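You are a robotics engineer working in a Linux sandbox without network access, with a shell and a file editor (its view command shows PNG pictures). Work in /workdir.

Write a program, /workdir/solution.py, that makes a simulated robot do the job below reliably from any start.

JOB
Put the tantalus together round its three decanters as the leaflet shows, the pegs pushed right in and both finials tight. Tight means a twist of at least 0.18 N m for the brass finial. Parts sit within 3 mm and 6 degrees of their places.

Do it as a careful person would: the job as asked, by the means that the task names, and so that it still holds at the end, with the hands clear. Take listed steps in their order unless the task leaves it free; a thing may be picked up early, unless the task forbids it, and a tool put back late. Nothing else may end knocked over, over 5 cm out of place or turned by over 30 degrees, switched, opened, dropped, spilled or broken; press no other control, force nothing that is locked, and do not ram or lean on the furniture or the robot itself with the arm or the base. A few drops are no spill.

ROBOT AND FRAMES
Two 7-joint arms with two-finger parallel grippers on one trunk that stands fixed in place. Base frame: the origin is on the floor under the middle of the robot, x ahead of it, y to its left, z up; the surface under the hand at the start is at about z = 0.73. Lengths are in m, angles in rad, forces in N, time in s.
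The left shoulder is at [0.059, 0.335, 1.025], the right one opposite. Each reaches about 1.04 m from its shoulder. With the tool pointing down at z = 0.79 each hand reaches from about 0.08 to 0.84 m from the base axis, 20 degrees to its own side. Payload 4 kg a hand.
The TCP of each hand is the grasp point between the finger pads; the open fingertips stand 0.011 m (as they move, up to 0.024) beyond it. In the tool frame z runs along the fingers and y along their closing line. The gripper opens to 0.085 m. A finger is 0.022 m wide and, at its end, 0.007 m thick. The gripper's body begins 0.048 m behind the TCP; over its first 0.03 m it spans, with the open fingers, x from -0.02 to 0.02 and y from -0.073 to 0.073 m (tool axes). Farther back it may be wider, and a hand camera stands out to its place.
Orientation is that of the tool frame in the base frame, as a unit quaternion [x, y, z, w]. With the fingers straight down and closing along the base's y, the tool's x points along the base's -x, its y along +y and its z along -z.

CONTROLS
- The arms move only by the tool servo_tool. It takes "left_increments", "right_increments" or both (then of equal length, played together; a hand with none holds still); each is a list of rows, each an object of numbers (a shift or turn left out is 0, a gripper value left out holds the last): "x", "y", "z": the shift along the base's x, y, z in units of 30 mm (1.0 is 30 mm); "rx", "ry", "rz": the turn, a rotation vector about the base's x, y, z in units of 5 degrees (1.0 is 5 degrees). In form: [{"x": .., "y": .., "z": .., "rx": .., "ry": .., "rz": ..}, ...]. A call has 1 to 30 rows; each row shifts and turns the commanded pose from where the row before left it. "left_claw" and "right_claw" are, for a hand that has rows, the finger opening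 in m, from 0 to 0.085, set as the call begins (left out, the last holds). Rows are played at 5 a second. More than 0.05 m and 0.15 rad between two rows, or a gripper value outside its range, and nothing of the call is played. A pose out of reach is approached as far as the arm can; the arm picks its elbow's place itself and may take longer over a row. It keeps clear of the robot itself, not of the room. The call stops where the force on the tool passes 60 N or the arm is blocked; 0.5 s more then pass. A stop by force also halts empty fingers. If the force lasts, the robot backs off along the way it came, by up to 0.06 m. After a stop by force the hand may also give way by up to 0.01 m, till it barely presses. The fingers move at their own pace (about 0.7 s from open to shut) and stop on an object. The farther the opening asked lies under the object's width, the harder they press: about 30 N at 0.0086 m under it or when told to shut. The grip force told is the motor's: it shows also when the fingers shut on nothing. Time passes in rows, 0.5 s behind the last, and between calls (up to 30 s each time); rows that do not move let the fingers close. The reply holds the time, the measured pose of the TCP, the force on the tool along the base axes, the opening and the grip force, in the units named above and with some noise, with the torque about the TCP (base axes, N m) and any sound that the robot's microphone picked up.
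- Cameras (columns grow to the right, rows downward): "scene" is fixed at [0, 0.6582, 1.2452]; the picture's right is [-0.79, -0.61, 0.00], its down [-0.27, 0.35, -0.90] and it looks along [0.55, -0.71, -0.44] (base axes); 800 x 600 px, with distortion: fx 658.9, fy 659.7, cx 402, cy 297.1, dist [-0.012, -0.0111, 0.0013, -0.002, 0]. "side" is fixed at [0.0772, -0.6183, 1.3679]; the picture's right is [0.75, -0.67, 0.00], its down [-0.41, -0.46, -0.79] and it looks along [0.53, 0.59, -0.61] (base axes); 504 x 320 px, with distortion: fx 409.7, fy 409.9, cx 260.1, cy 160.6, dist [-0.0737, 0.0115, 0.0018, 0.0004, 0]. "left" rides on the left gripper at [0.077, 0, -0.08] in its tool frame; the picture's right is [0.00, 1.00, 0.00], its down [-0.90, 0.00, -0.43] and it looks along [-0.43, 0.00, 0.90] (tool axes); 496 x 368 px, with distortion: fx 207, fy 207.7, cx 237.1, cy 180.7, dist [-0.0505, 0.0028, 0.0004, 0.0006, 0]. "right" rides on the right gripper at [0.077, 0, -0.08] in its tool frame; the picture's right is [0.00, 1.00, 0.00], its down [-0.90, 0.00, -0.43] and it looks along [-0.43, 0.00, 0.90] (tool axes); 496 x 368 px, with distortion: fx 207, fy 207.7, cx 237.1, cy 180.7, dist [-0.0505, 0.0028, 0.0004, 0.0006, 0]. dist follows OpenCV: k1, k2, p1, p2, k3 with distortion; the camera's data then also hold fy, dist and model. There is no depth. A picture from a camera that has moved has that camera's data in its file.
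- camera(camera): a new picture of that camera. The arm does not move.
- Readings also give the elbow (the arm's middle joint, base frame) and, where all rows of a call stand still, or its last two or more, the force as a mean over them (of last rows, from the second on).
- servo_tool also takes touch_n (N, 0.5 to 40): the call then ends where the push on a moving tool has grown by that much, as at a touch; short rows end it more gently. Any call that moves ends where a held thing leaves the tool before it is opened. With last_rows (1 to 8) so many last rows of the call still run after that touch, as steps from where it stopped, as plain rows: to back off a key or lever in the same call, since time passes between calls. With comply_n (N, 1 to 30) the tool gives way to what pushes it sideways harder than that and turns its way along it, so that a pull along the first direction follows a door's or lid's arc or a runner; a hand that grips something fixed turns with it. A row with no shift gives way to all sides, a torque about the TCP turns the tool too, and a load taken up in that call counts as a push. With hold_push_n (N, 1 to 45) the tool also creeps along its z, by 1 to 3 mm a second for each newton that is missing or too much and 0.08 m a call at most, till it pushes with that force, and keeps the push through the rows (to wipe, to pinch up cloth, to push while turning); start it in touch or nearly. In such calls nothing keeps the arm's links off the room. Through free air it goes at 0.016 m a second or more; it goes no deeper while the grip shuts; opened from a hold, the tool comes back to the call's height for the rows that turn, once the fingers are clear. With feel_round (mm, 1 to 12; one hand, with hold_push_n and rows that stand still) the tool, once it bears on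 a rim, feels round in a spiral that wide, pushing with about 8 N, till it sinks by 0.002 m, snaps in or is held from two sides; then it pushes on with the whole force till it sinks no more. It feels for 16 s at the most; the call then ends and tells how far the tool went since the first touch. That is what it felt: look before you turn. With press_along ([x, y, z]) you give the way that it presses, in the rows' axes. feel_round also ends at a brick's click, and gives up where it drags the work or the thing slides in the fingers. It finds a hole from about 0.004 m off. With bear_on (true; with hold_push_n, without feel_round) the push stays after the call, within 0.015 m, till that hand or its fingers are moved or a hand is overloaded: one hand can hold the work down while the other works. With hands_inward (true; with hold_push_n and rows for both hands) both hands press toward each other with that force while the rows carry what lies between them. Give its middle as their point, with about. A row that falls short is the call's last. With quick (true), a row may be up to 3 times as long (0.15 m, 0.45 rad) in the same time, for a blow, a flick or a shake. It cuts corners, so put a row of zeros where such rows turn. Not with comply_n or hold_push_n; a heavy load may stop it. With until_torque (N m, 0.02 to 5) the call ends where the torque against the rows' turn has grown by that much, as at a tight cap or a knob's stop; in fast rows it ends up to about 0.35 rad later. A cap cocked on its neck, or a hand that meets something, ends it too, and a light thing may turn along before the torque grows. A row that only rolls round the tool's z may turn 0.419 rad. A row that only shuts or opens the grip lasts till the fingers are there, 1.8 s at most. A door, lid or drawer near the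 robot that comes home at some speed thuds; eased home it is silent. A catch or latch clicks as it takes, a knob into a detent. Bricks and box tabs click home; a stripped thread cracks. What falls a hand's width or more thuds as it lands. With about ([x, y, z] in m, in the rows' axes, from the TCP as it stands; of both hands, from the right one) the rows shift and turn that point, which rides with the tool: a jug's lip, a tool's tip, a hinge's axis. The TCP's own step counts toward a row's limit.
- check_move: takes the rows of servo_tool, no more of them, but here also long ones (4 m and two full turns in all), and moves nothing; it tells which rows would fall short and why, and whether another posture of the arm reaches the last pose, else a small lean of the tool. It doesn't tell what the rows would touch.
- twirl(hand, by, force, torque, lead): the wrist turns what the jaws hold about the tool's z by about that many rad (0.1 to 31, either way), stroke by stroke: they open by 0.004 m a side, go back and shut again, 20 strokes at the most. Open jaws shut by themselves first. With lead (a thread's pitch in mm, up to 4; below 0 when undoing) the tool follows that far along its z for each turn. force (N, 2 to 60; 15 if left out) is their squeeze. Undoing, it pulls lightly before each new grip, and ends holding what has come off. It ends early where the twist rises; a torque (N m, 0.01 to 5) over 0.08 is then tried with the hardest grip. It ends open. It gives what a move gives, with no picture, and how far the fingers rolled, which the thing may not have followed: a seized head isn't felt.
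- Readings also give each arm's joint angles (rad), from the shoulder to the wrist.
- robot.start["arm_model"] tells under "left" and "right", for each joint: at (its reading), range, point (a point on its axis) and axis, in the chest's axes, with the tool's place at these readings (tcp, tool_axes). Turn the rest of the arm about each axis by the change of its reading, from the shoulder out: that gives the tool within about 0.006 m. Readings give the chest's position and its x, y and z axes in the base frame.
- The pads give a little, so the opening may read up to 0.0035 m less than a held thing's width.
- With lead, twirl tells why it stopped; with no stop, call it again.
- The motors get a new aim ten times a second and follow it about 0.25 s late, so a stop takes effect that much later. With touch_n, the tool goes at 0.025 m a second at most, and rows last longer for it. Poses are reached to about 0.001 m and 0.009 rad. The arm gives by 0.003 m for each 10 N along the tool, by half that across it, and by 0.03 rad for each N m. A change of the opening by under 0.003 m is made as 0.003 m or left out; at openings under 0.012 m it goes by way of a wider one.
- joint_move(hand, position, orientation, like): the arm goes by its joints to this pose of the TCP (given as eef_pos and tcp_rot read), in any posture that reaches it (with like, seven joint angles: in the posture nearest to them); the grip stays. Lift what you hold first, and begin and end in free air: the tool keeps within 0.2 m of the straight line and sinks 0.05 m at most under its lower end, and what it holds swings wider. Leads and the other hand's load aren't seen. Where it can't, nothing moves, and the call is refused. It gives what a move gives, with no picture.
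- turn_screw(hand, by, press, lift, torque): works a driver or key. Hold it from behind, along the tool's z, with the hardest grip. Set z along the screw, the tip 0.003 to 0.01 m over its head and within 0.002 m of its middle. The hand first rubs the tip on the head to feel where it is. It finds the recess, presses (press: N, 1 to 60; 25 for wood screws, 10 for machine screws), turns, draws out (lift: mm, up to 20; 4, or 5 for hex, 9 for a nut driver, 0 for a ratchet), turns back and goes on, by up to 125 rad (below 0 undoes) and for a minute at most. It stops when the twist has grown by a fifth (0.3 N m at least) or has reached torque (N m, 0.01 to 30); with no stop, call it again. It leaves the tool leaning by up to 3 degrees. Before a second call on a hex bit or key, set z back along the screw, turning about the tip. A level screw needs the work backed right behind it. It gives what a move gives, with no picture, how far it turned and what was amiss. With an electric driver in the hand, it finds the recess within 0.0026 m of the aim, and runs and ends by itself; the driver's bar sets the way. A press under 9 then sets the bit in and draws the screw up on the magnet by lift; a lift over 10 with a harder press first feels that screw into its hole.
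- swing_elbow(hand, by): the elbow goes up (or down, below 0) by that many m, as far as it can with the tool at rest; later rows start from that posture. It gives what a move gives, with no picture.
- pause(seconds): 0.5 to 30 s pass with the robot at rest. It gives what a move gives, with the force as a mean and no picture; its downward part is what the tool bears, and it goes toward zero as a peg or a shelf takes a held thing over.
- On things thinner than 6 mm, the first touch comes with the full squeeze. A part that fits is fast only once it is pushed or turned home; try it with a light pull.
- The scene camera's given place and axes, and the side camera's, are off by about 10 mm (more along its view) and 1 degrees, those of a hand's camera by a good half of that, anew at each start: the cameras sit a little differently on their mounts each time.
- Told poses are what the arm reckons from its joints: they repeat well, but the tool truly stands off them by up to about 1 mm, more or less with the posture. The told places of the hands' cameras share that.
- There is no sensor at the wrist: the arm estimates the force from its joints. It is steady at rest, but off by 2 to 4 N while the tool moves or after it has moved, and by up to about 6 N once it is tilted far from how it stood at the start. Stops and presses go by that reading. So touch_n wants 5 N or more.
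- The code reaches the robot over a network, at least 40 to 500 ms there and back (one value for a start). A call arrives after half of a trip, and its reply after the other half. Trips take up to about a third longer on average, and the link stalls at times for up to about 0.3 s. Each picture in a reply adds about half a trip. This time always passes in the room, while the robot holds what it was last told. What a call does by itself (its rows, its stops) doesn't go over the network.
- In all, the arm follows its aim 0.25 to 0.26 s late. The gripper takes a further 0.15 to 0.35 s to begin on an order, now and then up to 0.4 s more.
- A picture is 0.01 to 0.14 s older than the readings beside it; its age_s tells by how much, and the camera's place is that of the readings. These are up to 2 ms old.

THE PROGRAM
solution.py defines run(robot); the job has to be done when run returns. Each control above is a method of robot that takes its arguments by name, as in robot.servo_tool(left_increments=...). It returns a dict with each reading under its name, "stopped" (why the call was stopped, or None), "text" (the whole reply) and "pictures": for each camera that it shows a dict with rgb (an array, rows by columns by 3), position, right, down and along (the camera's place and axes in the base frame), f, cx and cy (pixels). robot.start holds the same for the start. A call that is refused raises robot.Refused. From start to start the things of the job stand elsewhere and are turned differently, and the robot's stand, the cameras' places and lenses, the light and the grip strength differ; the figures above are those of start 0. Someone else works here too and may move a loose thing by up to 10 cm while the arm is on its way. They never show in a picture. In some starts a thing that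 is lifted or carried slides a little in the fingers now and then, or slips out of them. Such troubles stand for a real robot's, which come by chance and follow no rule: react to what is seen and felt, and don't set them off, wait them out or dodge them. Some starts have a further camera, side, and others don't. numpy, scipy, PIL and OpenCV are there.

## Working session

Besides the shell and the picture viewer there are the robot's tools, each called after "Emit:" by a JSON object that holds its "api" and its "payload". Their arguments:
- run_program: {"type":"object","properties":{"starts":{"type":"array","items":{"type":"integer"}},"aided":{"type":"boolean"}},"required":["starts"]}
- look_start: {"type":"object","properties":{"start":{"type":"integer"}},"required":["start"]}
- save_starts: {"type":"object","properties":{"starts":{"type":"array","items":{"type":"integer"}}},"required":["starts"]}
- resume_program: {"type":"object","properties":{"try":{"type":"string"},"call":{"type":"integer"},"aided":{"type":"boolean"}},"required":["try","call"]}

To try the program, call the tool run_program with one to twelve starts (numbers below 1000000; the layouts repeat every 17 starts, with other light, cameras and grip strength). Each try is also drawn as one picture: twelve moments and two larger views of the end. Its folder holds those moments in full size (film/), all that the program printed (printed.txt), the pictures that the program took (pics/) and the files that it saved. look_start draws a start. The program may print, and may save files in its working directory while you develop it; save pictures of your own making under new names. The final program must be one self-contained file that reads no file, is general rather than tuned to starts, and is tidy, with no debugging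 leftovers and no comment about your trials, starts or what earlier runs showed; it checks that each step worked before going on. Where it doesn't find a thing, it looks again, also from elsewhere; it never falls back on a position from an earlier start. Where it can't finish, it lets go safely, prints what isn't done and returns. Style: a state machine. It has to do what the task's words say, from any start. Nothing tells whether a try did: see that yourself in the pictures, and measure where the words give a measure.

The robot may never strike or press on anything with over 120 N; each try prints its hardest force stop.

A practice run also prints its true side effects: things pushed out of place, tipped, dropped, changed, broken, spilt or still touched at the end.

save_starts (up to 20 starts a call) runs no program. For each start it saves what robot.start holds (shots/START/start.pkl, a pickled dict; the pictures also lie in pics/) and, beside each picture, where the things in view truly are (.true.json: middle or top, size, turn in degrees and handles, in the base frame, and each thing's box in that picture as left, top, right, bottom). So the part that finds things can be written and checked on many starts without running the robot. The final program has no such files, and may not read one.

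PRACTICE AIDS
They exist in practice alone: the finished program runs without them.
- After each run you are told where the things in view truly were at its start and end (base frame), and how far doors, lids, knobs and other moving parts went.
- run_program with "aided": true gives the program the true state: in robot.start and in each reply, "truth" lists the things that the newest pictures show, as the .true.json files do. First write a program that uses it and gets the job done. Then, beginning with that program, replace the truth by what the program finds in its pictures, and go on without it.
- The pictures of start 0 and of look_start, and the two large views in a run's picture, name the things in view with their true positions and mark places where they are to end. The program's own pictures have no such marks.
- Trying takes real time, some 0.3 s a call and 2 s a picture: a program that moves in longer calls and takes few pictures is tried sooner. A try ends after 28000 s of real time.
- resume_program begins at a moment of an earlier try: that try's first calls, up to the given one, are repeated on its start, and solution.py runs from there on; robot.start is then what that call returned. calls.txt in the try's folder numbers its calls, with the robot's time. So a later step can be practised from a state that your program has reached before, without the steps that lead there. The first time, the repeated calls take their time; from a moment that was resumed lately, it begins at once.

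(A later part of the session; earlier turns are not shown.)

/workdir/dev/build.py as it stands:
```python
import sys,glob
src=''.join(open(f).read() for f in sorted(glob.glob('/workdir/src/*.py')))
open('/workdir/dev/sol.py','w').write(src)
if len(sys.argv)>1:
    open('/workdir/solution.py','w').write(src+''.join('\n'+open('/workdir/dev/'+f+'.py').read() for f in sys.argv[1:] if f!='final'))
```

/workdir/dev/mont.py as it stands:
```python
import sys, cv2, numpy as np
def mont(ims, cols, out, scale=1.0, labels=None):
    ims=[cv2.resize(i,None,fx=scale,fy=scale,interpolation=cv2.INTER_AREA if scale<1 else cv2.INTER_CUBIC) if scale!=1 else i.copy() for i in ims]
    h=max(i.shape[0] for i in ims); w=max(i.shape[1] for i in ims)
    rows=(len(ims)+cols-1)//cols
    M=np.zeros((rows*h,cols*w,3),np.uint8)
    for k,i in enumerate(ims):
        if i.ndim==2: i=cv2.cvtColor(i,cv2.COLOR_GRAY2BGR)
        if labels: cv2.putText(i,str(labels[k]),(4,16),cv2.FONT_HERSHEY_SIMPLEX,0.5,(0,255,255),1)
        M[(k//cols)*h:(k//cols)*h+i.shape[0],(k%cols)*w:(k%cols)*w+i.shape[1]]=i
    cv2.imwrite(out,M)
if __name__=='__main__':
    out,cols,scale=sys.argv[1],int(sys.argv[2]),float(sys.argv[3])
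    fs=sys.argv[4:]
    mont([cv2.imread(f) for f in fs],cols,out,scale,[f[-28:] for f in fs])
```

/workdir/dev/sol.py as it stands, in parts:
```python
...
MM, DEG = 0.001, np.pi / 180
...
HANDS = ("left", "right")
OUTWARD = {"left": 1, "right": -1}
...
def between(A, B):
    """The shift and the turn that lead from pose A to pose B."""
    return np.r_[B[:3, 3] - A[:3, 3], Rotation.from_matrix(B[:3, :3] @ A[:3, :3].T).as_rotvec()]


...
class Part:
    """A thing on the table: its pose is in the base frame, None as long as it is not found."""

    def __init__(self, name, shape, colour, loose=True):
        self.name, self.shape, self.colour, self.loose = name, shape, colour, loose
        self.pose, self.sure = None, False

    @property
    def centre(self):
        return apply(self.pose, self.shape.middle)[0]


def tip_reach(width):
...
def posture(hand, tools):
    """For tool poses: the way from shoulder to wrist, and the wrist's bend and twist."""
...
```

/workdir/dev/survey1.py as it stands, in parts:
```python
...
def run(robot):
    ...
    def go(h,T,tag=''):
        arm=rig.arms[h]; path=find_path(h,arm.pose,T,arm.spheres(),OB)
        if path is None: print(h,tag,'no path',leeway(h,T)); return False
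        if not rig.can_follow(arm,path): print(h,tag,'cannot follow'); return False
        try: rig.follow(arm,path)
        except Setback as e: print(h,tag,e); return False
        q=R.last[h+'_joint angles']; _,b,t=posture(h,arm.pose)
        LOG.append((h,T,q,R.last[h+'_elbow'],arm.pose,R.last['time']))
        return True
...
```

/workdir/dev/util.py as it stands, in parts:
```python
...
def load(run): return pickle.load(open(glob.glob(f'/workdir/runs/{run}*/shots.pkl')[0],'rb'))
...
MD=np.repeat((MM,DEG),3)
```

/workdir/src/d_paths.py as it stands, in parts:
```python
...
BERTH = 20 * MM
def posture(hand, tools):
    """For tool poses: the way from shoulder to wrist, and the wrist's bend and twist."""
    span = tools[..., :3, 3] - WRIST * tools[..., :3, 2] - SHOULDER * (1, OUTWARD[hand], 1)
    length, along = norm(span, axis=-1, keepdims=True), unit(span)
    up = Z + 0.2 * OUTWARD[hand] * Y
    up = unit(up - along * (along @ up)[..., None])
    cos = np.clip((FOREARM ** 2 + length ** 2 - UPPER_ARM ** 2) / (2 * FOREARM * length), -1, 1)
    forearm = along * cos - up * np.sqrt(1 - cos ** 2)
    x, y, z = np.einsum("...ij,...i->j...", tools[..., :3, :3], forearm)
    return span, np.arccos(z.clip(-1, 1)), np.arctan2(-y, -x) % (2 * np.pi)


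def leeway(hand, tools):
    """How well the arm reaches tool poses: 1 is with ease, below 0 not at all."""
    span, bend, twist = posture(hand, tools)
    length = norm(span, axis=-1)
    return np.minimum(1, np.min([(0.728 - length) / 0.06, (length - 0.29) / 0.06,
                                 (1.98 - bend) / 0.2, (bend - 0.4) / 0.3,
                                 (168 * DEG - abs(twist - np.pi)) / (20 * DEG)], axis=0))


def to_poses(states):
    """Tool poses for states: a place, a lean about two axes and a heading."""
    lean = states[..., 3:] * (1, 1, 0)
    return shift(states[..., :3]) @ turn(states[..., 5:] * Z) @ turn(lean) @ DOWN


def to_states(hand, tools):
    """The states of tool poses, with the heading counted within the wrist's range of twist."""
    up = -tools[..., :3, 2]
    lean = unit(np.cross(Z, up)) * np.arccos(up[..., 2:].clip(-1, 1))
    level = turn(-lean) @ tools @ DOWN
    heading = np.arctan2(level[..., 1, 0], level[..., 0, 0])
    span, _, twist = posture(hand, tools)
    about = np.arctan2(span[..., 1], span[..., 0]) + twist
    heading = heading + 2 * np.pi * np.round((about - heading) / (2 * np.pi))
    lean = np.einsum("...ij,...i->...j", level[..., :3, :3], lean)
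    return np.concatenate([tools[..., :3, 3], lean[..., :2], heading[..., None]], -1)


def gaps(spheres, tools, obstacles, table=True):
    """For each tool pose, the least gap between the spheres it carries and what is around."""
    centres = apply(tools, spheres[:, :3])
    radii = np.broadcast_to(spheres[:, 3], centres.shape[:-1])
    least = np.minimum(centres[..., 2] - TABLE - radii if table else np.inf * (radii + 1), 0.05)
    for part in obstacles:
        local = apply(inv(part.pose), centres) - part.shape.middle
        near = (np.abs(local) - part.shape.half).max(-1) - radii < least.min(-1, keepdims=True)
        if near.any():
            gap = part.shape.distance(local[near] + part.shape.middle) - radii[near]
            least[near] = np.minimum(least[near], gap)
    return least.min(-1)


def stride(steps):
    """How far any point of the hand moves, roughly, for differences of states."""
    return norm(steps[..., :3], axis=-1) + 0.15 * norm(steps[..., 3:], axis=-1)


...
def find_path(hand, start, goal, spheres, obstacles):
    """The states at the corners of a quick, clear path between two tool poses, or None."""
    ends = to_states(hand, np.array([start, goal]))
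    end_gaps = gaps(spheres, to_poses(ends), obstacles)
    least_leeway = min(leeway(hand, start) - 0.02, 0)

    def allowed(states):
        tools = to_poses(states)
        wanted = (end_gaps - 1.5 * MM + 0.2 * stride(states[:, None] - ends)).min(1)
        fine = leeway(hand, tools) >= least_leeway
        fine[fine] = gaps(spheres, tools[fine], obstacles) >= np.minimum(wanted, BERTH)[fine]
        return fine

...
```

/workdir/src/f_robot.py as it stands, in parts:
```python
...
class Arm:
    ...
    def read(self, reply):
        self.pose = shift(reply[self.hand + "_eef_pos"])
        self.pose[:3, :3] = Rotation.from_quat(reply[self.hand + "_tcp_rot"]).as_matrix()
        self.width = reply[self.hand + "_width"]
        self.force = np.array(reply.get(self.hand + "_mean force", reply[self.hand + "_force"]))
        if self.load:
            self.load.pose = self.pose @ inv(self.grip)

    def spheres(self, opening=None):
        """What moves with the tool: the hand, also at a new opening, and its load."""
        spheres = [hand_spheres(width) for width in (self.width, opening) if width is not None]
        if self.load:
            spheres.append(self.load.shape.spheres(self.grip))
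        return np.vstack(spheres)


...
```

View /workdir/view/a.png

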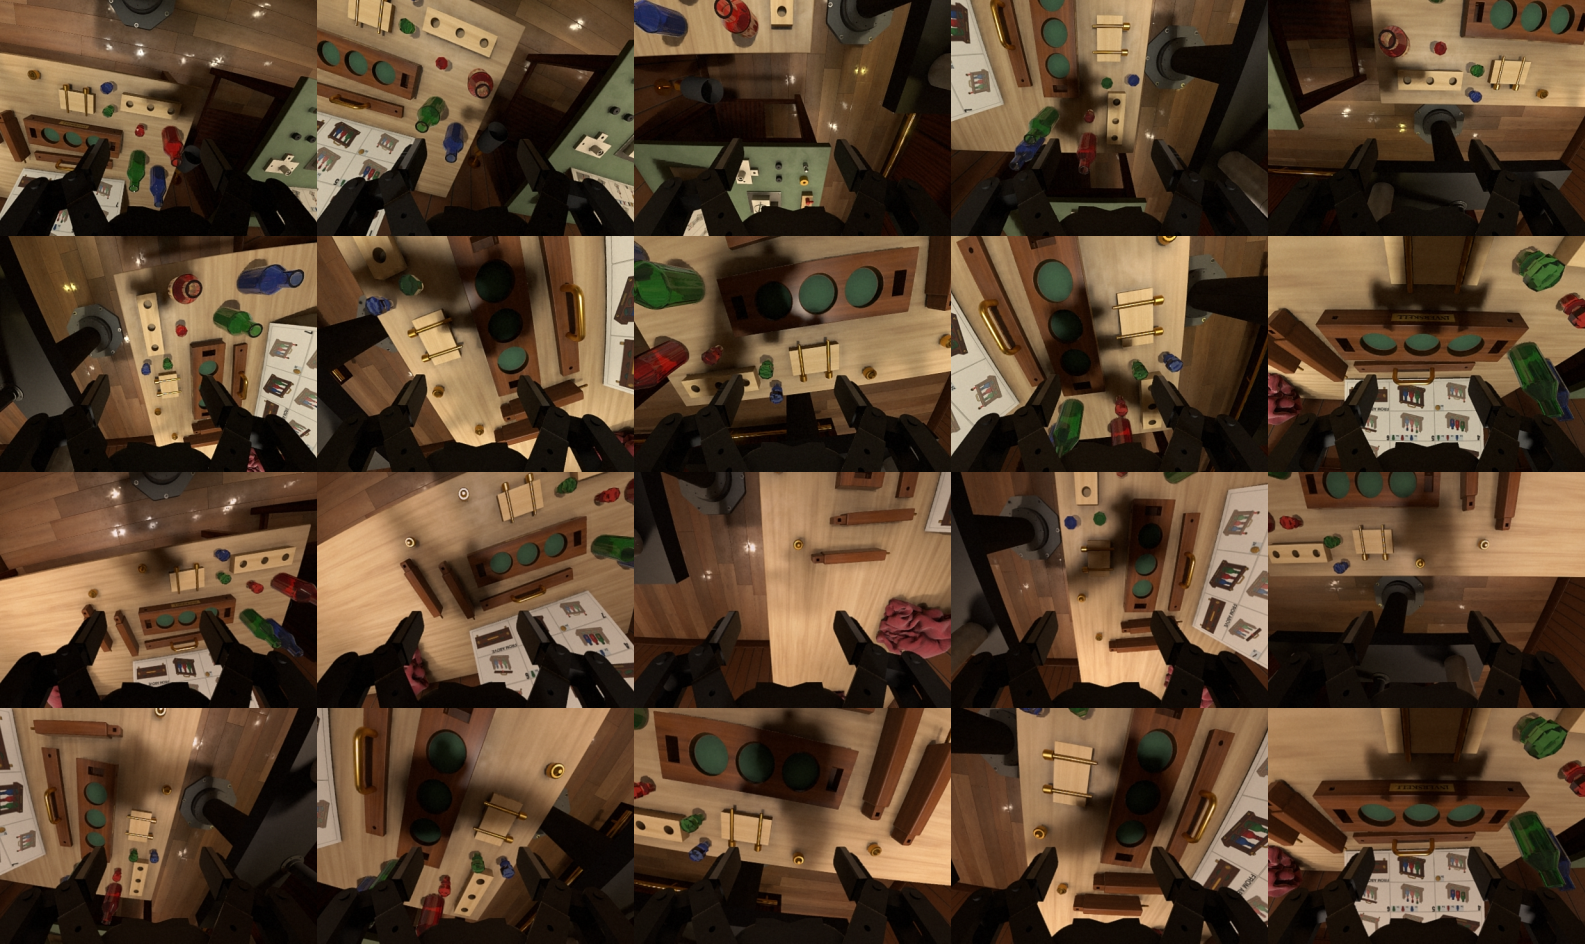

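Emit:
{"api": "run_program", "payload": {"starts": [1,2,3,4,6,7,8,9,10,11,12,13], "aided": true}}

```text
start 1: the program ran to its end; ended at 80 s after 70 calls; force stops 0; side effects: none; picture: runs/017_start1/film.png
truly, at the start (base frame, m): tantalus plinth middle [0.691, -0.058, 0.747], turned -99.0 degrees; green decanter middle [0.796, 0.203, 0.797], turned 63.0 degrees; green stopper middle [0.463, -0.196, 0.756], turned -20.0 degrees; red decanter middle [0.578, 0.232, 0.797], turned 134.0 degrees; red stopper middle [0.566, 0.009, 0.756], turned -45.0 degrees; blue decanter middle [0.697, 0.248, 0.797], turned 11.0 degrees; blue stopper middle [0.484, 0.259, 0.756], turned -13.0 degrees; locking bar middle [0.81, -0.019, 0.759], turned 90.0 degrees; end post middle [0.678, -0.249, 0.753], turned 90.0 degrees; brass peg middle [0.535, -0.032, 0.746], turned 90.0 degrees; end post middle [0.617, -0.358, 0.753], turned 113.0 degrees; brass peg middle [0.535, -0.088, 0.746], turned 90.0 degrees; brass finial middle [0.579, -0.148, 0.743], turned -124.0 degrees; brass finial middle [0.483, -0.31, 0.743], turned -9.0 degrees
truly, at the end (base frame, m): tantalus plinth middle [0.691, -0.058, 0.747], turned -99.0 degrees; green decanter middle [0.796, 0.203, 0.797], turned 63.0 degrees; green stopper middle [0.463, -0.196, 0.756], turned -20.0 degrees; red decanter middle [0.578, 0.232, 0.797], turned 134.0 degrees; red stopper middle [0.566, 0.009, 0.756], turned -45.0 degrees; blue decanter middle [0.697, 0.248, 0.797], turned 11.0 degrees; blue stopper middle [0.484, 0.259, 0.756], turned -13.0 degrees; locking bar middle [0.81, -0.019, 0.759], turned 90.0 degrees; end post middle [0.678, -0.249, 0.753], turned 90.0 degrees;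 brass peg middle [0.535, -0.032, 0.746], turned 90.0 degrees; end post middle [0.617, -0.358, 0.753], turned 113.0 degrees; brass peg middle [0.535, -0.088, 0.746], turned 90.0 degrees; brass finial middle [0.579, -0.148, 0.743], turned -124.0 degrees; brass finial middle [0.483, -0.31, 0.743], turned -9.0 degrees
time 80.4

start 2: the program ran to its end; ended at 77 s after 70 calls; force stops 0; side effects: none; picture: runs/017_start2/film.png
truly, at the start (base frame, m): tantalus plinth middle [0.565, -0.16, 0.747], turned -89.0 degrees; green decanter middle [0.818, 0.119, 0.797], turned -86.0 degrees; green stopper middle [0.451, -0.256, 0.756], turned 5.0 degrees; red decanter middle [0.507, 0.079, 0.797], turned 80.0 degrees; red stopper middle [0.395, -0.078, 0.756], turned 0.0 degrees; blue decanter middle [0.659, 0.125, 0.797], turned -114.0 degrees; blue stopper middle [0.595, 0.051, 0.756], turned -176.0 degrees; locking bar middle [0.698, -0.117, 0.759], turned 77.0 degrees; end post middle [0.512, -0.355, 0.753], turned 89.0 degrees; brass peg middle [0.435, -0.132, 0.746], turned 90.0 degrees; end post middle [0.527, -0.461, 0.753], turned 110.0 degrees; brass peg middle [0.435, -0.188, 0.746], turned 90.0 degrees; brass finial middle [0.398, -0.266, 0.743], turned -107.0 degrees; brass finial middle [0.359, -0.398, 0.743], turned 140.0 degrees
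truly, at the end (base frame, m): tantalus plinth middle [0.565, -0.16, 0.747], turned -89.0 degrees; green decanter middle [0.818, 0.119, 0.797], turned -86.0 degrees; green stopper middle [0.451, -0.256, 0.756], turned 5.0 degrees; red decanter middle [0.507, 0.079, 0.797], turned 80.0 degrees; red stopper middle [0.395, -0.078, 0.756], turned 0.0 degrees; blue decanter middle [0.659, 0.125, 0.797], turned -114.0 degrees; blue stopper middle [0.595, 0.051, 0.756], turned -176.0 degrees; locking bar middle [0.698, -0.117, 0.759], turned 77.0 degrees; end post middle [0.512, -0.355, 0.753], turned 89.0 degrees; brass peg middle [0.435, -0.132, 0.746], turned 90.0 degrees; end post middle [0.527, -0.461, 0.753], turned 110.0 degrees; brass peg middle [0.435, -0.188, 0.746], turned 90.0 degrees; brass finial middle [0.398, -0.266, 0.743], turned -107.0 degrees; brass finial middle [0.359, -0.398, 0.743], turned 140.0 degrees
time 77.4

start 3: the program ran to its end; ended at 79 s after 70 calls; force stops 0; side effects: none; picture: runs/017_start3/film.png
truly, at the start (base frame, m): tantalus plinth middle [0.525, -0.08, 0.747], turned -92.0 degrees; green decanter middle [0.731, 0.13, 0.797], turned 108.0 degrees; green stopper middle [0.308, 0.171, 0.756], turned -114.0 degrees; red decanter middle [0.459, 0.15, 0.797], turned 112.0 degrees; red stopper middle [0.573, 0.235, 0.756], turned 173.0 degrees; blue decanter middle [0.63, 0.147, 0.797], turned 25.0 degrees; blue stopper middle [0.51, 0.266, 0.756], turned -32.0 degrees; locking bar middle [0.677, -0.08, 0.759], turned -83.0 degrees; end post middle [0.576, -0.278, 0.753], turned 95.0 degrees; brass peg middle [0.385, -0.032, 0.746], turned 90.0 degrees; end post middle [0.499, -0.38, 0.753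], turned 94.0 degrees; brass peg middle [0.385, -0.088, 0.746], turned 90.0 degrees; brass finial middle [0.356, -0.249, 0.743], turned 165.0 degrees; brass finial middle [0.426, -0.285, 0.743], turned 67.0 degrees
truly, at the end (base frame, m): tantalus plinth middle [0.525, -0.08, 0.747], turned -92.0 degrees; green decanter middle [0.731, 0.13, 0.797], turned 108.0 degrees; green stopper middle [0.308, 0.171, 0.756], turned -114.0 degrees; red decanter middle [0.459, 0.15, 0.797], turned 112.0 degrees; red stopper middle [0.573, 0.235, 0.756], turned 173.0 degrees; blue decanter middle [0.63, 0.147, 0.797], turned 25.0 degrees; blue stopper middle [0.51, 0.266, 0.756], turned -32.0 degrees; locking bar middle [0.677, -0.08, 0.759], turned -83.0 degrees; end post middle [0.576, -0.278, 0.753], turned 95.0 degrees; brass peg middle [0.385, -0.032, 0.746], turned 90.0 degrees; end post middle [0.499, -0.38, 0.753], turned 94.0 degrees; brass peg middle [0.385, -0.088, 0.746], turned 90.0 degrees; brass finial middle [0.356, -0.249, 0.743], turned 165.0 degrees; brass finial middle [0.426, -0.285, 0.743], turned 67.0 degrees
time 78.8

start 4: the program ran to its end; ended at 80 s after 70 calls; force stops 0; side effects: none; picture: runs/017_start4/film.png
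truly, at the start (base frame, m): tantalus plinth middle [0.695, -0.033, 0.747], turned -92.0 degrees; green decanter middle [0.84, 0.194, 0.797], turned -107.0 degrees; green stopper middle [0.611, 0.195, 0.756], turned 36.0 degrees; red decanter middle [0.694, 0.196, 0.797], turned -116.0 degrees; red stopper middle [0.555, -0.102, 0.756], turned -47.0 degrees; blue decanter middle [0.715, 0.291, 0.797], turned 98.0 degrees; blue stopper middle [0.473, 0.292, 0.756], turned -85.0 degrees; locking bar middle [0.8, -0.03, 0.759], turned -91.0 degrees; end post middle [0.624, -0.241, 0.753], turned 93.0 degrees; brass peg middle [0.535, 0.018, 0.746], turned 90.0 degrees; end post middle [0.699, -0.338, 0.753], turned 77.0 degrees; brass peg middle [0.535, -0.038, 0.746], turned 90.0 degrees; brass finial middle [0.477, -0.174, 0.743], turned 116.0 degrees; brass finial middle [0.536, -0.34, 0.743], turned -31.0 degrees
truly, at the end (base frame, m): tantalus plinth middle [0.695, -0.033, 0.747], turned -92.0 degrees; green decanter middle [0.84, 0.194, 0.797], turned -107.0 degrees; green stopper middle [0.611, 0.195, 0.756], turned 36.0 degrees; red decanter middle [0.694, 0.196, 0.797], turned -116.0 degrees; red stopper middle [0.555, -0.102, 0.756], turned -47.0 degrees; blue decanter middle [0.715, 0.291, 0.797], turned 98.0 degrees; blue stopper middle [0.473, 0.292, 0.756], turned -85.0 degrees; locking bar middle [0.8, -0.03, 0.759], turned -91.0 degrees; end post middle [0.624, -0.241, 0.753], turned 93.0 degrees; brass peg middle [0.535, 0.018, 0.746], turned 90.0 degrees; end post middle [0.699, -0.338, 0.753], turned 77.0 degrees; brass peg middle [0.535, -0.038, 0.746], turned 90.0 degrees; brass finial middle [0.477, -0.174, 0.743], turned 116.0 degrees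; brass finial middle [0.536, -0.34, 0.743], turned -31.0 degrees
time 80.0

start 6: the program ran to its end; ended at 84 s after 70 calls; force stops 0; side effects: none; picture: runs/017_start6/film.png
truly, at the start (base frame, m): tantalus plinth middle [0.694, -0.074, 0.747], turned -95.0 degrees; green decanter middle [0.838, 0.151, 0.797], turned 3.0 degrees; green stopper middle [0.567, 0.028, 0.756], turned 137.0 degrees; red decanter middle [0.596, 0.211, 0.797], turned 145.0 degrees; red stopper middle [0.459, 0.238, 0.756], turned 116.0 degrees; blue decanter middle [0.723, 0.169, 0.797], turned 95.0 degrees; blue stopper middle [0.593, 0.134, 0.756], turned -86.0 degrees; locking bar middle [0.825, -0.053, 0.759], turned -103.0 degrees; end post middle [0.732, -0.276, 0.753], turned 90.0 degrees; brass peg middle [0.535, -0.032, 0.746], turned 90.0 degrees; end post middle [0.714, -0.368, 0.753], turned 96.0 degrees; brass peg middle [0.535, -0.088, 0.746], turned 90.0 degrees; brass finial middle [0.538, -0.291, 0.743], turned -63.0 degrees; brass finial middle [0.519, -0.386, 0.743], turned 177.0 degrees
truly, at the end (base frame, m): tantalus plinth middle [0.694, -0.074, 0.747], turned -95.0 degrees; green decanter middle [0.838, 0.151, 0.797], turned 3.0 degrees; green stopper middle [0.567, 0.028, 0.756], turned 137.0 degrees; red decanter middle [0.596, 0.211, 0.797], turned 145.0 degrees; red stopper middle [0.459, 0.238, 0.756], turned 116.0 degrees; blue decanter middle [0.723, 0.169, 0.797], turned 95.0 degrees; blue stopper middle [0.593, 0.134, 0.756], turned -86.0 degrees; locking bar middle [0.825, -0.053, 0.759], turned -103.0 degrees; end post middle [0.732, -0.276, 0.753], turned 90.0 degrees; brass peg middle [0.535, -0.032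, 0.746], turned 90.0 degrees; end post middle [0.714, -0.368, 0.753], turned 96.0 degrees; brass peg middle [0.535, -0.088, 0.746], turned 90.0 degrees; brass finial middle [0.538, -0.291, 0.743], turned -63.0 degrees; brass finial middle [0.519, -0.386, 0.743], turned 177.0 degrees
time 83.9

start 7: the program ran to its end; ended at 91 s after 70 calls; force stops 0; side effects: none; picture: runs/017_start7/film.png
truly, at the start (base frame, m): tantalus plinth middle [0.555, -0.056, 0.747], turned -94.0 degrees; green decanter middle [0.751, 0.206, 0.797], turned 124.0 degrees; green stopper middle [0.368, 0.274, 0.756], turned 73.0 degrees; red decanter middle [0.505, 0.199, 0.797], turned 118.0 degrees; red stopper middle [0.363, 0.183, 0.756], turned 148.0 degrees; blue decanter middle [0.625, 0.183, 0.797], turned 88.0 degrees; blue stopper middle [0.439, 0.28, 0.756], turned -56.0 degrees; locking bar middle [0.701, -0.029, 0.759], turned -101.0 degrees; end post middle [0.592, -0.262, 0.753], turned 88.0 degrees; brass peg middle [0.435, -0.032, 0.746], turned 90.0 degrees; end post middle [0.566, -0.371, 0.753], turned 65.0 degrees; brass peg middle [0.435, -0.088, 0.746], turned 90.0 degrees; brass finial middle [0.418, -0.154, 0.743], turned 12.0 degrees; brass finial middle [0.431, -0.325, 0.743], turned 161.0 degrees; tantalus leaflet middle [0.897, -0.063, 0.863], turned -89.0 degrees
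truly, at the end (base frame, m): tantalus plinth middle [0.555, -0.056, 0.747], turned -94.0 degrees; green decanter middle [0.751, 0.206, 0.797], turned 124.0 degrees; green stopper middle [0.368, 0.274, 0.756], turned 73.0 degrees; red decanter middle [0.505, 0.199, 0.797], turned 118.0 degrees; red stopper middle [0.363, 0.183, 0.756], turned 148.0 degrees; blue decanter middle [0.625, 0.183, 0.797], turned 88.0 degrees; blue stopper middle [0.439, 0.28, 0.756], turned -56.0 degrees; locking bar middle [0.701, -0.029, 0.759], turned -101.0 degrees; end post middle [0.592, -0.262, 0.753], turned 88.0 degrees; brass peg middle [0.435, -0.032, 0.746], turned 90.0 degrees; end post middle [0.566, -0.371, 0.753], turned 65.0 degrees; brass peg middle [0.435, -0.088, 0.746], turned 90.0 degrees; brass finial middle [0.418, -0.154, 0.743], turned 12.0 degrees; brass finial middle [0.431, -0.325, 0.743], turned 161.0 degrees
time 90.8

start 8: the program ran to its end; ended at 82 s after 70 calls; force stops 0; side effects: none; picture: runs/017_start8/film.png
truly, at the start (base frame, m): tantalus plinth middle [0.633, -0.053, 0.747], turned -98.0 degrees; green decanter middle [0.848, 0.17, 0.797], turned 15.0 degrees; green stopper middle [0.426, -0.015, 0.751], turned -157.0 degrees; red decanter middle [0.548, 0.199, 0.797], turned 9.0 degrees; red stopper middle [0.528, 0.075, 0.756], turned -139.0 degrees; blue decanter middle [0.661, 0.205, 0.797], turned -169.0 degrees; blue stopper middle [0.402, 0.128, 0.756], turned -55.0 degrees; locking bar middle [0.745, -0.07, 0.759], turned -87.0 degrees; end post middle [0.665, -0.261, 0.753], turned 85.0 degrees; brass peg middle [0.485, -0.032, 0.746], turned 91.0 degrees; end post middle [0.598, -0.39, 0.753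], turned 99.0 degrees; brass peg middle [0.485, -0.088, 0.746], turned 90.0 degrees; brass finial middle [0.466, -0.178, 0.743], turned 79.0 degrees; brass finial middle [0.49, -0.319, 0.743], turned -171.0 degrees; tantalus leaflet middle [0.923, -0.197, 0.863], turned -93.0 degrees
truly, at the end (base frame, m): tantalus plinth middle [0.633, -0.053, 0.747], turned -98.0 degrees; green decanter middle [0.848, 0.17, 0.797], turned 15.0 degrees; green stopper middle [0.426, -0.015, 0.751], turned -157.0 degrees; red decanter middle [0.548, 0.199, 0.797], turned 9.0 degrees; red stopper middle [0.528, 0.075, 0.756], turned -139.0 degrees; blue decanter middle [0.661, 0.205, 0.797], turned -169.0 degrees; blue stopper middle [0.402, 0.128, 0.756], turned -55.0 degrees; locking bar middle [0.745, -0.07, 0.759], turned -87.0 degrees; end post middle [0.665, -0.261, 0.753], turned 85.0 degrees; brass peg middle [0.485, -0.032, 0.746], turned 91.0 degrees; end post middle [0.598, -0.39, 0.753], turned 99.0 degrees; brass peg middle [0.485, -0.088, 0.746], turned 90.0 degrees; brass finial middle [0.466, -0.178, 0.743], turned 79.0 degrees; brass finial middle [0.49, -0.319, 0.743], turned -171.0 degrees
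time 81.8

start 9: the program ran to its end; ended at 66 s after 56 calls; force stops 0; side effects: none; picture: runs/017_start9/film.png
truly, at the start (base frame, m): tantalus plinth middle [0.538, -0.01, 0.747], turned -90.0 degrees; green decanter middle [0.714, 0.243, 0.797], turned -171.0 degrees; green stopper middle [0.416, 0.09, 0.756], turned 40.0 degrees; red decanter middle [0.59, 0.303, 0.797], turned -100.0 degrees; red stopper middle [0.443, 0.173, 0.756], turned -148.0 degrees; blue decanter middle [0.561, 0.212, 0.797], turned 22.0 degrees; blue stopper middle [0.441, 0.263, 0.756], turned -29.0 degrees; locking bar middle [0.65, -0.002, 0.759], turned -89.0 degrees; end post middle [0.532, -0.21, 0.753], turned 90.0 degrees; brass peg middle [0.385, 0.018, 0.746], turned 90.0 degrees; end post middle [0.551, -0.306, 0.753], turned 76.0 degrees; brass peg middle [0.385, -0.038, 0.746], turned 90.0 degrees; brass finial middle [0.355, -0.118, 0.743], turned 67.0 degrees; brass finial middle [0.412, -0.327, 0.743], turned 119.0 degrees
truly, at the end (base frame, m): tantalus plinth middle [0.538, -0.01, 0.747], turned -90.0 degrees; green decanter middle [0.714, 0.243, 0.797], turned -171.0 degrees; green stopper middle [0.416, 0.09, 0.756], turned 40.0 degrees; red decanter middle [0.59, 0.303, 0.797], turned -100.0 degrees; red stopper middle [0.443, 0.173, 0.756], turned -148.0 degrees; blue decanter middle [0.561, 0.212, 0.797], turned 22.0 degrees; blue stopper middle [0.441, 0.263, 0.756], turned -29.0 degrees; locking bar middle [0.65, -0.002, 0.759], turned -89.0 degrees; end post middle [0.532, -0.21, 0.753], turned 90.0 degrees; brass peg middle [0.385, 0.018, 0.746], turned 90.0 degrees; end post middle [0.551, -0.306, 0.753],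 turned 76.0 degrees; brass peg middle [0.385, -0.038, 0.746], turned 90.0 degrees; brass finial middle [0.355, -0.118, 0.743], turned 67.0 degrees; brass finial middle [0.412, -0.327, 0.743], turned 119.0 degrees
left (0.5, 0.38, 90) cannot follow
left (0.55, 0.05, 90) cannot follow
left (0.5, 0.18, 180) cannot follow
left (0.52, 0.17, 260) cannot follow
left (-0.03, 0, 250) cannot follow
left (-0.05, 0.06, 170) cannot follow
left (-0.03, 0.03, 80) cannot follow
time 66.0

start 10: the program ran to its end; ended at 79 s after 70 calls; force stops 0; side effects: none; picture: runs/017_start10/film.png
truly, at the start (base frame, m): tantalus plinth middle [0.62, -0.023, 0.747], turned -100.0 degrees; green decanter middle [0.793, 0.283, 0.797], turned 56.0 degrees; green stopper middle [0.481, -0.133, 0.756], turned -41.0 degrees; red decanter middle [0.562, 0.214, 0.797], turned 9.0 degrees; red stopper middle [0.453, 0.083, 0.756], turned 63.0 degrees; blue decanter middle [0.654, 0.281, 0.797], turned 61.0 degrees; blue stopper middle [0.558, 0.299, 0.756], turned -27.0 degrees; locking bar middle [0.759, 0.06, 0.759], turned -89.0 degrees; end post middle [0.657, -0.233, 0.753], turned 95.0 degrees; brass peg middle [0.485, 0.018, 0.746], turned 90.0 degrees; end post middle [0.713, -0.333, 0.753], turned 70.0 degrees; brass peg middle [0.485, -0.038, 0.746], turned 90.0 degrees; brass finial middle [0.468, -0.249, 0.743], turned 136.0 degrees; brass finial middle [0.479, -0.372, 0.743], turned -41.0 degrees
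truly, at the end (base frame, m): tantalus plinth middle [0.62, -0.023, 0.747], turned -100.0 degrees; green decanter middle [0.793, 0.283, 0.797], turned 56.0 degrees; green stopper middle [0.481, -0.133, 0.756], turned -41.0 degrees; red decanter middle [0.562, 0.214, 0.797], turned 9.0 degrees; red stopper middle [0.453, 0.083, 0.756], turned 63.0 degrees; blue decanter middle [0.654, 0.281, 0.797], turned 61.0 degrees; blue stopper middle [0.558, 0.299, 0.756], turned -27.0 degrees; locking bar middle [0.759, 0.06, 0.759], turned -89.0 degrees; end post middle [0.657, -0.233, 0.753], turned 95.0 degrees; brass peg middle [0.485, 0.018, 0.746], turned 90.0 degrees; end post middle [0.713, -0.333, 0.753], turned 70.0 degrees; brass peg middle [0.485, -0.038, 0.746], turned 90.0 degrees; brass finial middle [0.468, -0.249, 0.743], turned 136.0 degrees; brass finial middle [0.479, -0.372, 0.743], turned -41.0 degrees
time 79.2

start 11: the program ran to its end; ended at 95 s after 70 calls; force stops 0; side effects: none; picture: runs/017_start11/film.png
truly, at the start (base frame, m): tantalus plinth middle [0.636, -0.066, 0.747], turned -95.0 degrees; green decanter middle [0.802, 0.15, 0.797], turned 108.0 degrees; green stopper middle [0.765, 0.253, 0.756], turned 169.0 degrees; red decanter middle [0.587, 0.178, 0.797], turned 82.0 degrees; red stopper middle [0.467, -0.163, 0.756], turned 118.0 degrees; blue decanter middle [0.682, 0.152, 0.797], turned -54.0 degrees; blue stopper middle [0.539, 0.256, 0.756], turned -82.0 degrees; locking bar middle [0.762, -0.063, 0.759], turned -93.0 degrees; end post middle [0.641, -0.28, 0.753], turned 87.0 degrees; brass peg middle [0.485, -0.032, 0.746], turned 90.0 degrees; end post middle [0.654, -0.371, 0.753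], turned 66.0 degrees; brass peg middle [0.485, -0.088, 0.746], turned 90.0 degrees; brass finial middle [0.465, -0.236, 0.743], turned 37.0 degrees; brass finial middle [0.509, -0.381, 0.743], turned -65.0 degrees; tantalus leaflet middle [0.922, -0.188, 0.863], turned -90.0 degrees
truly, at the end (base frame, m): tantalus plinth middle [0.636, -0.066, 0.747], turned -95.0 degrees; green decanter middle [0.802, 0.15, 0.797], turned 108.0 degrees; green stopper middle [0.765, 0.253, 0.756], turned 169.0 degrees; red decanter middle [0.587, 0.178, 0.797], turned 82.0 degrees; red stopper middle [0.467, -0.163, 0.756], turned 118.0 degrees; blue decanter middle [0.682, 0.152, 0.797], turned -54.0 degrees; blue stopper middle [0.539, 0.256, 0.756], turned -82.0 degrees; locking bar middle [0.762, -0.063, 0.759], turned -93.0 degrees; end post middle [0.641, -0.28, 0.753], turned 87.0 degrees; brass peg middle [0.485, -0.032, 0.746], turned 90.0 degrees; end post middle [0.654, -0.371, 0.753], turned 66.0 degrees; brass peg middle [0.485, -0.088, 0.746], turned 90.0 degrees; brass finial middle [0.465, -0.236, 0.743], turned 37.0 degrees; brass finial middle [0.509, -0.381, 0.743], turned -65.0 degrees
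time 94.5

start 12: the program ran to its end; ended at 85 s after 70 calls; force stops 0; side effects: none; picture: runs/017_start12/film.png
truly, at the start (base frame, m): tantalus plinth middle [0.493, -0.076, 0.747], turned -86.0 degrees; green decanter middle [0.636, 0.141, 0.797], turned -142.0 degrees; green stopper middle [0.299, -0.232, 0.756], turned -119.0 degrees; red decanter middle [0.401, 0.139, 0.797], turned 143.0 degrees; red stopper middle [0.394, 0.0, 0.756], turned -23.0 degrees; blue decanter middle [0.49, 0.169, 0.797], turned 94.0 degrees; blue stopper middle [0.269, 0.053, 0.756], turned -100.0 degrees; locking bar middle [0.593, -0.11, 0.759], turned -90.0 degrees; end post middle [0.495, -0.328, 0.753], turned 100.0 degrees; brass peg middle [0.335, -0.082, 0.746], turned 90.0 degrees; end post middle [0.492, -0.423, 0.753], turned 72.0 degrees; brass peg middle [0.335, -0.138, 0.746], turned 90.0 degrees; brass finial middle [0.365, -0.213, 0.743], turned 98.0 degrees; brass finial middle [0.303, -0.455, 0.743], turned 99.0 degrees; tantalus leaflet middle [0.769, -0.169, 0.863], turned -80.0 degrees
truly, at the end (base frame, m): tantalus plinth middle [0.493, -0.076, 0.747], turned -86.0 degrees; green decanter middle [0.636, 0.141, 0.797], turned -142.0 degrees; green stopper middle [0.299, -0.232, 0.756], turned -119.0 degrees; red decanter middle [0.401, 0.139, 0.797], turned 143.0 degrees; red stopper middle [0.394, 0.0, 0.756], turned -23.0 degrees; blue decanter middle [0.49, 0.169, 0.797], turned 94.0 degrees; blue stopper middle [0.269, 0.053, 0.756], turned -100.0 degrees; locking bar middle [0.593, -0.11, 0.759], turned -90.0 degrees; end post middle [0.495, -0.328, 0.753], turned 100.0 degrees; brass peg middle [0.335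, -0.082, 0.746], turned 90.0 degrees; end post middle [0.492, -0.423, 0.753], turned 72.0 degrees; brass peg middle [0.335, -0.138, 0.746], turned 90.0 degrees; brass finial middle [0.365, -0.213, 0.743], turned 98.0 degrees; brass finial middle [0.303, -0.455, 0.743], turned 99.0 degrees; top end middle [0.453, 0.665, 0.752], turned -90.0 degrees
time 85.2

start 13: the program ran to its end; ended at 103 s after 70 calls; force stops 0; side effects: none; picture: runs/017_start13/film.png
truly, at the start (base frame, m): tantalus plinth middle [0.623, 0.055, 0.747], turned -88.0 degrees; green decanter middle [0.754, 0.239, 0.797], turned -171.0 degrees; green stopper middle [0.528, -0.063, 0.756], turned 129.0 degrees; red decanter middle [0.548, 0.285, 0.797], turned 86.0 degrees; red stopper middle [0.552, 0.371, 0.756], turned 119.0 degrees; blue decanter middle [0.652, 0.321, 0.797], turned -42.0 degrees; blue stopper middle [0.524, 0.141, 0.756], turned 97.0 degrees; locking bar middle [0.765, 0.042, 0.759], turned -91.0 degrees; end post middle [0.711, -0.155, 0.753], turned 78.0 degrees; brass peg middle [0.485, 0.068, 0.746], turned 90.0 degrees; end post middle [0.625, -0.269, 0.753], turned 86.0 degrees; brass peg middle [0.485, 0.012, 0.746], turned 90.0 degrees; brass finial middle [0.56, -0.191, 0.743], turned 83.0 degrees; brass finial middle [0.432, -0.139, 0.743], turned 135.0 degrees
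truly, at the end (base frame, m): tantalus plinth middle [0.623, 0.055, 0.747], turned -88.0 degrees; green decanter middle [0.754, 0.239, 0.797], turned -171.0 degrees; green stopper middle [0.528, -0.063, 0.756], turned 129.0 degrees; red decanter middle [0.548, 0.285, 0.797], turned 86.0 degrees; red stopper middle [0.552, 0.371, 0.756], turned 119.0 degrees; blue decanter middle [0.652, 0.321, 0.797], turned -42.0 degrees; blue stopper middle [0.524, 0.141, 0.756], turned 97.0 degrees; locking bar middle [0.765, 0.042, 0.759], turned -91.0 degrees; end post middle [0.711, -0.155, 0.753], turned 78.0 degrees; brass peg middle [0.485, 0.068, 0.746], turned 90.0 degrees; end post middle [0.625, -0.269, 0.753], turned 86.0 degrees; brass peg middle [0.485, 0.012, 0.746], turned 90.0 degrees; brass finial middle [0.56, -0.191, 0.743], turned 83.0 degrees; brass finial middle [0.432, -0.139, 0.743], turned 135.0 degrees
time 103.1
```

```bash
cd /workdir; ls -l --time-style=full-iso runs/017*/printed.txt | cut -c30-; cat runs/017*/printed.txt
```

```text
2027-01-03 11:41:29.852841435 +0000 runs/017_start1/printed.txt
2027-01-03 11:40:25.212838709 +0000 runs/017_start10/printed.txt
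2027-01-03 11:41:08.256840524 +0000 runs/017_start11/printed.txt
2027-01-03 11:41:01.872840255 +0000 runs/017_start12/printed.txt
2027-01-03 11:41:46.456842135 +0000 runs/017_start13/printed.txt
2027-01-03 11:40:18.360838420 +0000 runs/017_start2/printed.txt
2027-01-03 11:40:21.624838557 +0000 runs/017_start3/printed.txt
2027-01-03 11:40:59.352840149 +0000 runs/017_start4/printed.txt
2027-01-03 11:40:25.640838727 +0000 runs/017_start6/printed.txt
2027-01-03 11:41:40.036841865 +0000 runs/017_start7/printed.txt
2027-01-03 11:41:34.944841650 +0000 runs/017_start8/printed.txt
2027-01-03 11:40:37.632839232 +0000 runs/017_start9/printed.txt
time 80.4
time 79.2
time 94.5
time 85.2
time 103.1
time 77.4
time 78.8
time 80.0
time 83.9
time 90.8
time 81.8
left (0.5, 0.38, 90) cannot follow
left (0.55, 0.05, 90) cannot follow
left (0.5, 0.18, 180) cannot follow
left (0.52, 0.17, 260) cannot follow
left (-0.03, 0, 250) cannot follow
left (-0.05, 0.06, 170) cannot follow
left (-0.03, 0.03, 80) cannot follow
time 66.0
```

```bash
cd /workdir/dev && cat > t5.py <<'E'
from util import *
L=pickle.load(open(f'/workdir/runs/017_start9/log.pkl','rb'))
for h,T,q,el,P,t in L[:8]:
    _,b,tw=posture(h,P); print(h[0],t,(between(T,P)/MD).round(1),'bend',round(b/DEG),round(q[5]/DEG),'twist',round(tw/DEG),round(180-OUTWARD[h]*q[6]/DEG), (np.array(q)/DEG).round(),el)
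for n in range(17):
    s=pickle.load(open(f'/workdir/shots/{n}/start.pkl','rb')); print(n,[((np.array(s[h+'_joint angles'])/DEG).round().tolist()) for h in HANDS],s['left_eef_pos'])
E
python3 t5.py; head -20 ../runs/017_start9/calls.txt
```

```text
r 3.6 [-0.7  0.2  0.1  0.1 -0.1 -0. ] bend 76 75 twist 292 310 [-14.  -7.   7. 112.   1.  75. 130.] [0.0112, -0.3241, 1.4427]
l 6.5 [-0.4 -0.4  0.1  0.2  0.  -0.1] bend 73 87 twist 45 355 [  74.   39.   87.   91.  -39.   87. -175.] [0.145, 0.0748, 1.3491]
l 9.5 [ 0.3 -0.1 -0.3 -0.1  0.1  0. ] bend 86 111 twist 38 355 [  40.   61.   98.   59.  -68.  111. -175.] [0.351, 0.0989, 1.2229]
l 14.7 [-0.3  0.  -0.3  0.1 -0.2  0.3] bend 36 70 twist 104 345 [  97.   82.  103.  109.  -85.   70. -165.] [0.02, -0.0851, 1.08]
l 17.7 [ 0.4 -0.4  0.2 -0.3  0.2 -0.1] bend 69 100 twist 44 338 [  84.   55.  107.   97.  -52.  100. -158.] [0.112, -0.0131, 1.263]
l 21.2 [-0.4 -1.  -0.4  0.1  0.1  0. ] bend 76 98 twist 69 346 [  51.   45.  130.  113.  -33.   98. -166.] [0.2621, 0.1091, 1.321]
r 24.5 [ 0.2 -0.7  0.4 -0.2  0.2 -0.3] bend 74 73 twist 315 320 [ 12.  19. -17.  89.   6.  73. 140.] [0.195, -0.3058, 1.4228]
r 27.6 [ 0.7 -0.4 -0.5  0.2 -0.   0.3] bend 85 85 twist 322 325 [  5.  39. -12.  57.   8.  85. 145.] [0.3199, -0.312, 1.3549]
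0 [[-6.0, 16.0, -39.0, 87.0, 10.0, 81.0, 147.0], [-1.0, 21.0, -41.0, 82.0, 14.0, 82.0, 140.0]] [0.4254, 0.1739, 1.0739]
1 [[-4.0, 11.0, -29.0, 89.0, 5.0, 82.0, 154.0], [-20.0, 31.0, -55.0, 85.0, 26.0, 77.0, 142.0]] [0.4143, 0.1997, 1.0848]
2 [[11.0, 35.0, -28.0, 69.0, 16.0, 80.0, 142.0], [-44.0, 40.0, -86.0, 93.0, 40.0, 85.0, 134.0]] [0.535, 0.0941, 1.0105]
3 [[-3.0, 22.0, -44.0, 86.0, 15.0, 78.0, 138.0], [-7.0, 19.0, -44.0, 87.0, 13.0, 79.0, 142.0]] [0.4395, 0.1363, 1.0443]
4 [[-31.0, 28.0, -60.0, 91.0, 25.0, 76.0, 148.0], [-14.0, 33.0, -50.0, 86.0, 26.0, 73.0, 141.0]] [0.4728, 0.2677, 1.0148]
5 [[-10.0, 16.0, -43.0, 87.0, 11.0, 81.0, 147.0], [-5.0, 19.0, -42.0, 83.0, 12.0, 83.0, 143.0]] [0.4237, 0.1789, 1.0741]
6 [[-4.0, 19.0, -22.0, 85.0, 7.0, 77.0, 162.0], [-14.0, 32.0, -50.0, 85.0, 25.0, 74.0, 142.0]] [0.4856, 0.2433, 1.0407]
7 [[-34.0, 40.0, -64.0, 84.0, 36.0, 78.0, 148.0], [-17.0, 32.0, -50.0, 88.0, 25.0, 72.0, 143.0]] [0.5347, 0.3201, 0.9812]
8 [[-4.0, 21.0, -43.0, 87.0, 14.0, 78.0, 140.0], [-5.0, 30.0, -40.0, 79.0, 19.0, 77.0, 145.0]] [0.4371, 0.1437, 1.0479]
9 [[19.0, 21.0, 37.0, 89.0, -13.0, 74.0, -160.0], [19.0, 23.0, -21.0, 76.0, 8.0, 83.0, 141.0]] [0.4965, 0.3831, 1.0173]
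10 [[-28.0, 38.0, -56.0, 80.0, 32.0, 78.0, 151.0], [2.0, 21.0, -37.0, 84.0, 12.0, 80.0, 141.0]] [0.5501, 0.3012, 0.9895]
11 [[-20.0, 31.0, -46.0, 82.0, 23.0, 76.0, 152.0], [-14.0, 32.0, -50.0, 84.0, 25.0, 76.0, 142.0]] [0.5263, 0.2596, 1.0034]
12 [[14.0, 23.0, -26.0, 81.0, 10.0, 79.0, 140.0], [-35.0, 30.0, -74.0, 81.0, 29.0, 90.0, 143.0]] [0.4505, 0.0924, 1.0428]
13 [[-8.0, 20.0, -26.0, 90.0, 9.0, 72.0, 161.0], [-1.0, 19.0, -38.0, 82.0, 12.0, 83.0, 143.0]] [0.4823, 0.2505, 1.0153]
14 [[31.0, 27.0, 52.0, 84.0, -22.0, 79.0, -157.0], [11.0, 36.0, -30.0, 70.0, 17.0, 78.0, 140.0]] [0.5219, 0.3486, 1.0244]
15 [[11.0, 20.0, -26.0, 78.0, 9.0, 84.0, 143.0], [30.0, 26.0, 54.0, 85.0, -21.0, 80.0, -156.0]] [0.4455, 0.1147, 1.0794]
16 [[-35.0, 6.0, 8.0, 99.0, -1.0, 75.0, -137.0], [-26.0, 31.0, -61.0, 87.0, 28.0, 78.0, 142.0]] [0.3219, 0.5609, 1.0544]
1 0.2 s check_move
2 3.6 s servo_tool
3 3.8 s check_move
4 6.5 s servo_tool
5 6.8 s camera
6 7.1 s check_move
7 9.5 s servo_tool
8 9.7 s camera
9 10.1 s check_move
10 10.3 s check_move
11 10.6 s check_move
12 10.8 s check_move
13 11.1 s check_move
14 11.3 s check_move
15 11.5 s check_move
16 11.7 s check_move
17 14.7 s servo_tool
18 14.9 s camera
19 15.3 s check_move
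20 17.7 s servo_tool
```

```bash
cd /workdir && python3 - <<'E'
p='src/d_paths.py'; s=open(p).read()
a=s.index('def leeway('); b=s.index('def to_poses')
s=s[:a]+s[b:]
s=s.replace('''def to_states(hand, tools):
    """The states of tool poses, with the heading counted within the wrist's range of twist."""''','''def wound(angle, near):
    """An angle with the whole turns added that bring it nearest to another."""
    return angle + 2 * np.pi * np.round((near - angle) / (2 * np.pi))


def to_states(hand, tools, twist=None):
    """The states of tool poses, with the heading wound as the wrist is, or would be."""''')
s=s.replace('''    heading = np.arctan2(level[..., 1, 0], level[..., 0, 0])
    span, _, twist = posture(hand, tools)
    about = np.arctan2(span[..., 1], span[..., 0]) + twist
    heading = heading + 2 * np.pi * np.round((about - heading) / (2 * np.pi))
''','''    _, bearing, _, likely = posture(hand, tools)
    heading = wound(np.arctan2(level[..., 1, 0], level[..., 0, 0]),
                    bearing + (likely if twist is None else twist))
''')
s=s.replace('''the way from shoulder to wrist, and the wrist's bend and twist.''','''the wrist's distance and bearing from the shoulder, its bend and twist.''')
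s=s.replace('''    return span, np.arccos(z.clip(-1, 1)), np.arctan2(-y, -x) % (2 * np.pi)
''','''    return (length[..., 0], np.arctan2(span[..., 1], span[..., 0]),
            np.arccos(z.clip(-1, 1)), np.arctan2(-y, -x) % (2 * np.pi))
''')
s=s.replace('''def gaps(''','''def leeway(hand, states):
    """How well the arm reaches states: 1 is with ease, below 0 not at all."""
    length, bearing, bend, twist = posture(hand, to_poses(states))
    twist = wound(twist, states[..., 5] - bearing)
    return np.minimum(1, np.min([(0.728 - length) / 0.06, (length - 0.29) / 0.06,
                                 (1.98 - bend) / 0.2, (bend - 0.4) / 0.3,
                                 (168 * DEG - abs(twist - np.pi)) / (20 * DEG)], axis=0))


def gaps(''')
s=s.replace('''between two tool poses, or None."""
    ends = to_states(hand, np.array([start, goal]))
''','''between two states, or None."""
    ends = np.array([start, goal])
''')
s=s.replace('''        tools = to_poses(states)
        wanted = (end_gaps - 1.5 * MM + 0.2 * stride(states[:, None] - ends)).min(1)
        fine = leeway(hand, tools) >= least_leeway
        fine[fine] = gaps(spheres, tools[fine], obstacles) >= np.minimum(wanted, BERTH)[fine]
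''','''        wanted = (end_gaps - 1.5 * MM + 0.2 * stride(states[:, None] - ends)).min(1).clip(max=BERTH)
        fine = leeway(hand, states) >= least_leeway
        if fine.any():
            fine[fine] = gaps(spheres, to_poses(states[fine]), obstacles) >= wanted[fine]
''')
open(p,'w').write(s)
p='src/f_robot.py'; s=open(p).read()
s=s.replace('''        self.width = reply[self.hand + "_width"]
''','''        self.twist = np.pi - OUTWARD[self.hand] * reply[self.hand + "_joint angles"][6]
        self.width = reply[self.hand + "_width"]
''')
s=s.replace('''    def spheres(self, opening=None):''','''    @property
    def state(self):
        return to_states(self.hand, self.pose, self.twist)

    def spheres(self, opening=None):''')
open(p,'w').write(s)
p='dev/survey1.py'; s=open(p).read()
s=s.replace("find_path(h,arm.pose,T,","find_path(h,arm.state,to_states(h,T),").replace("leeway(h,T)","leeway(h,to_states(h,T))").replace("; _,b,t=posture(h,arm.pose)","")
open(p,'w').write(s)
E
python3 dev/build.py survey1
```

```text
(no output)
```

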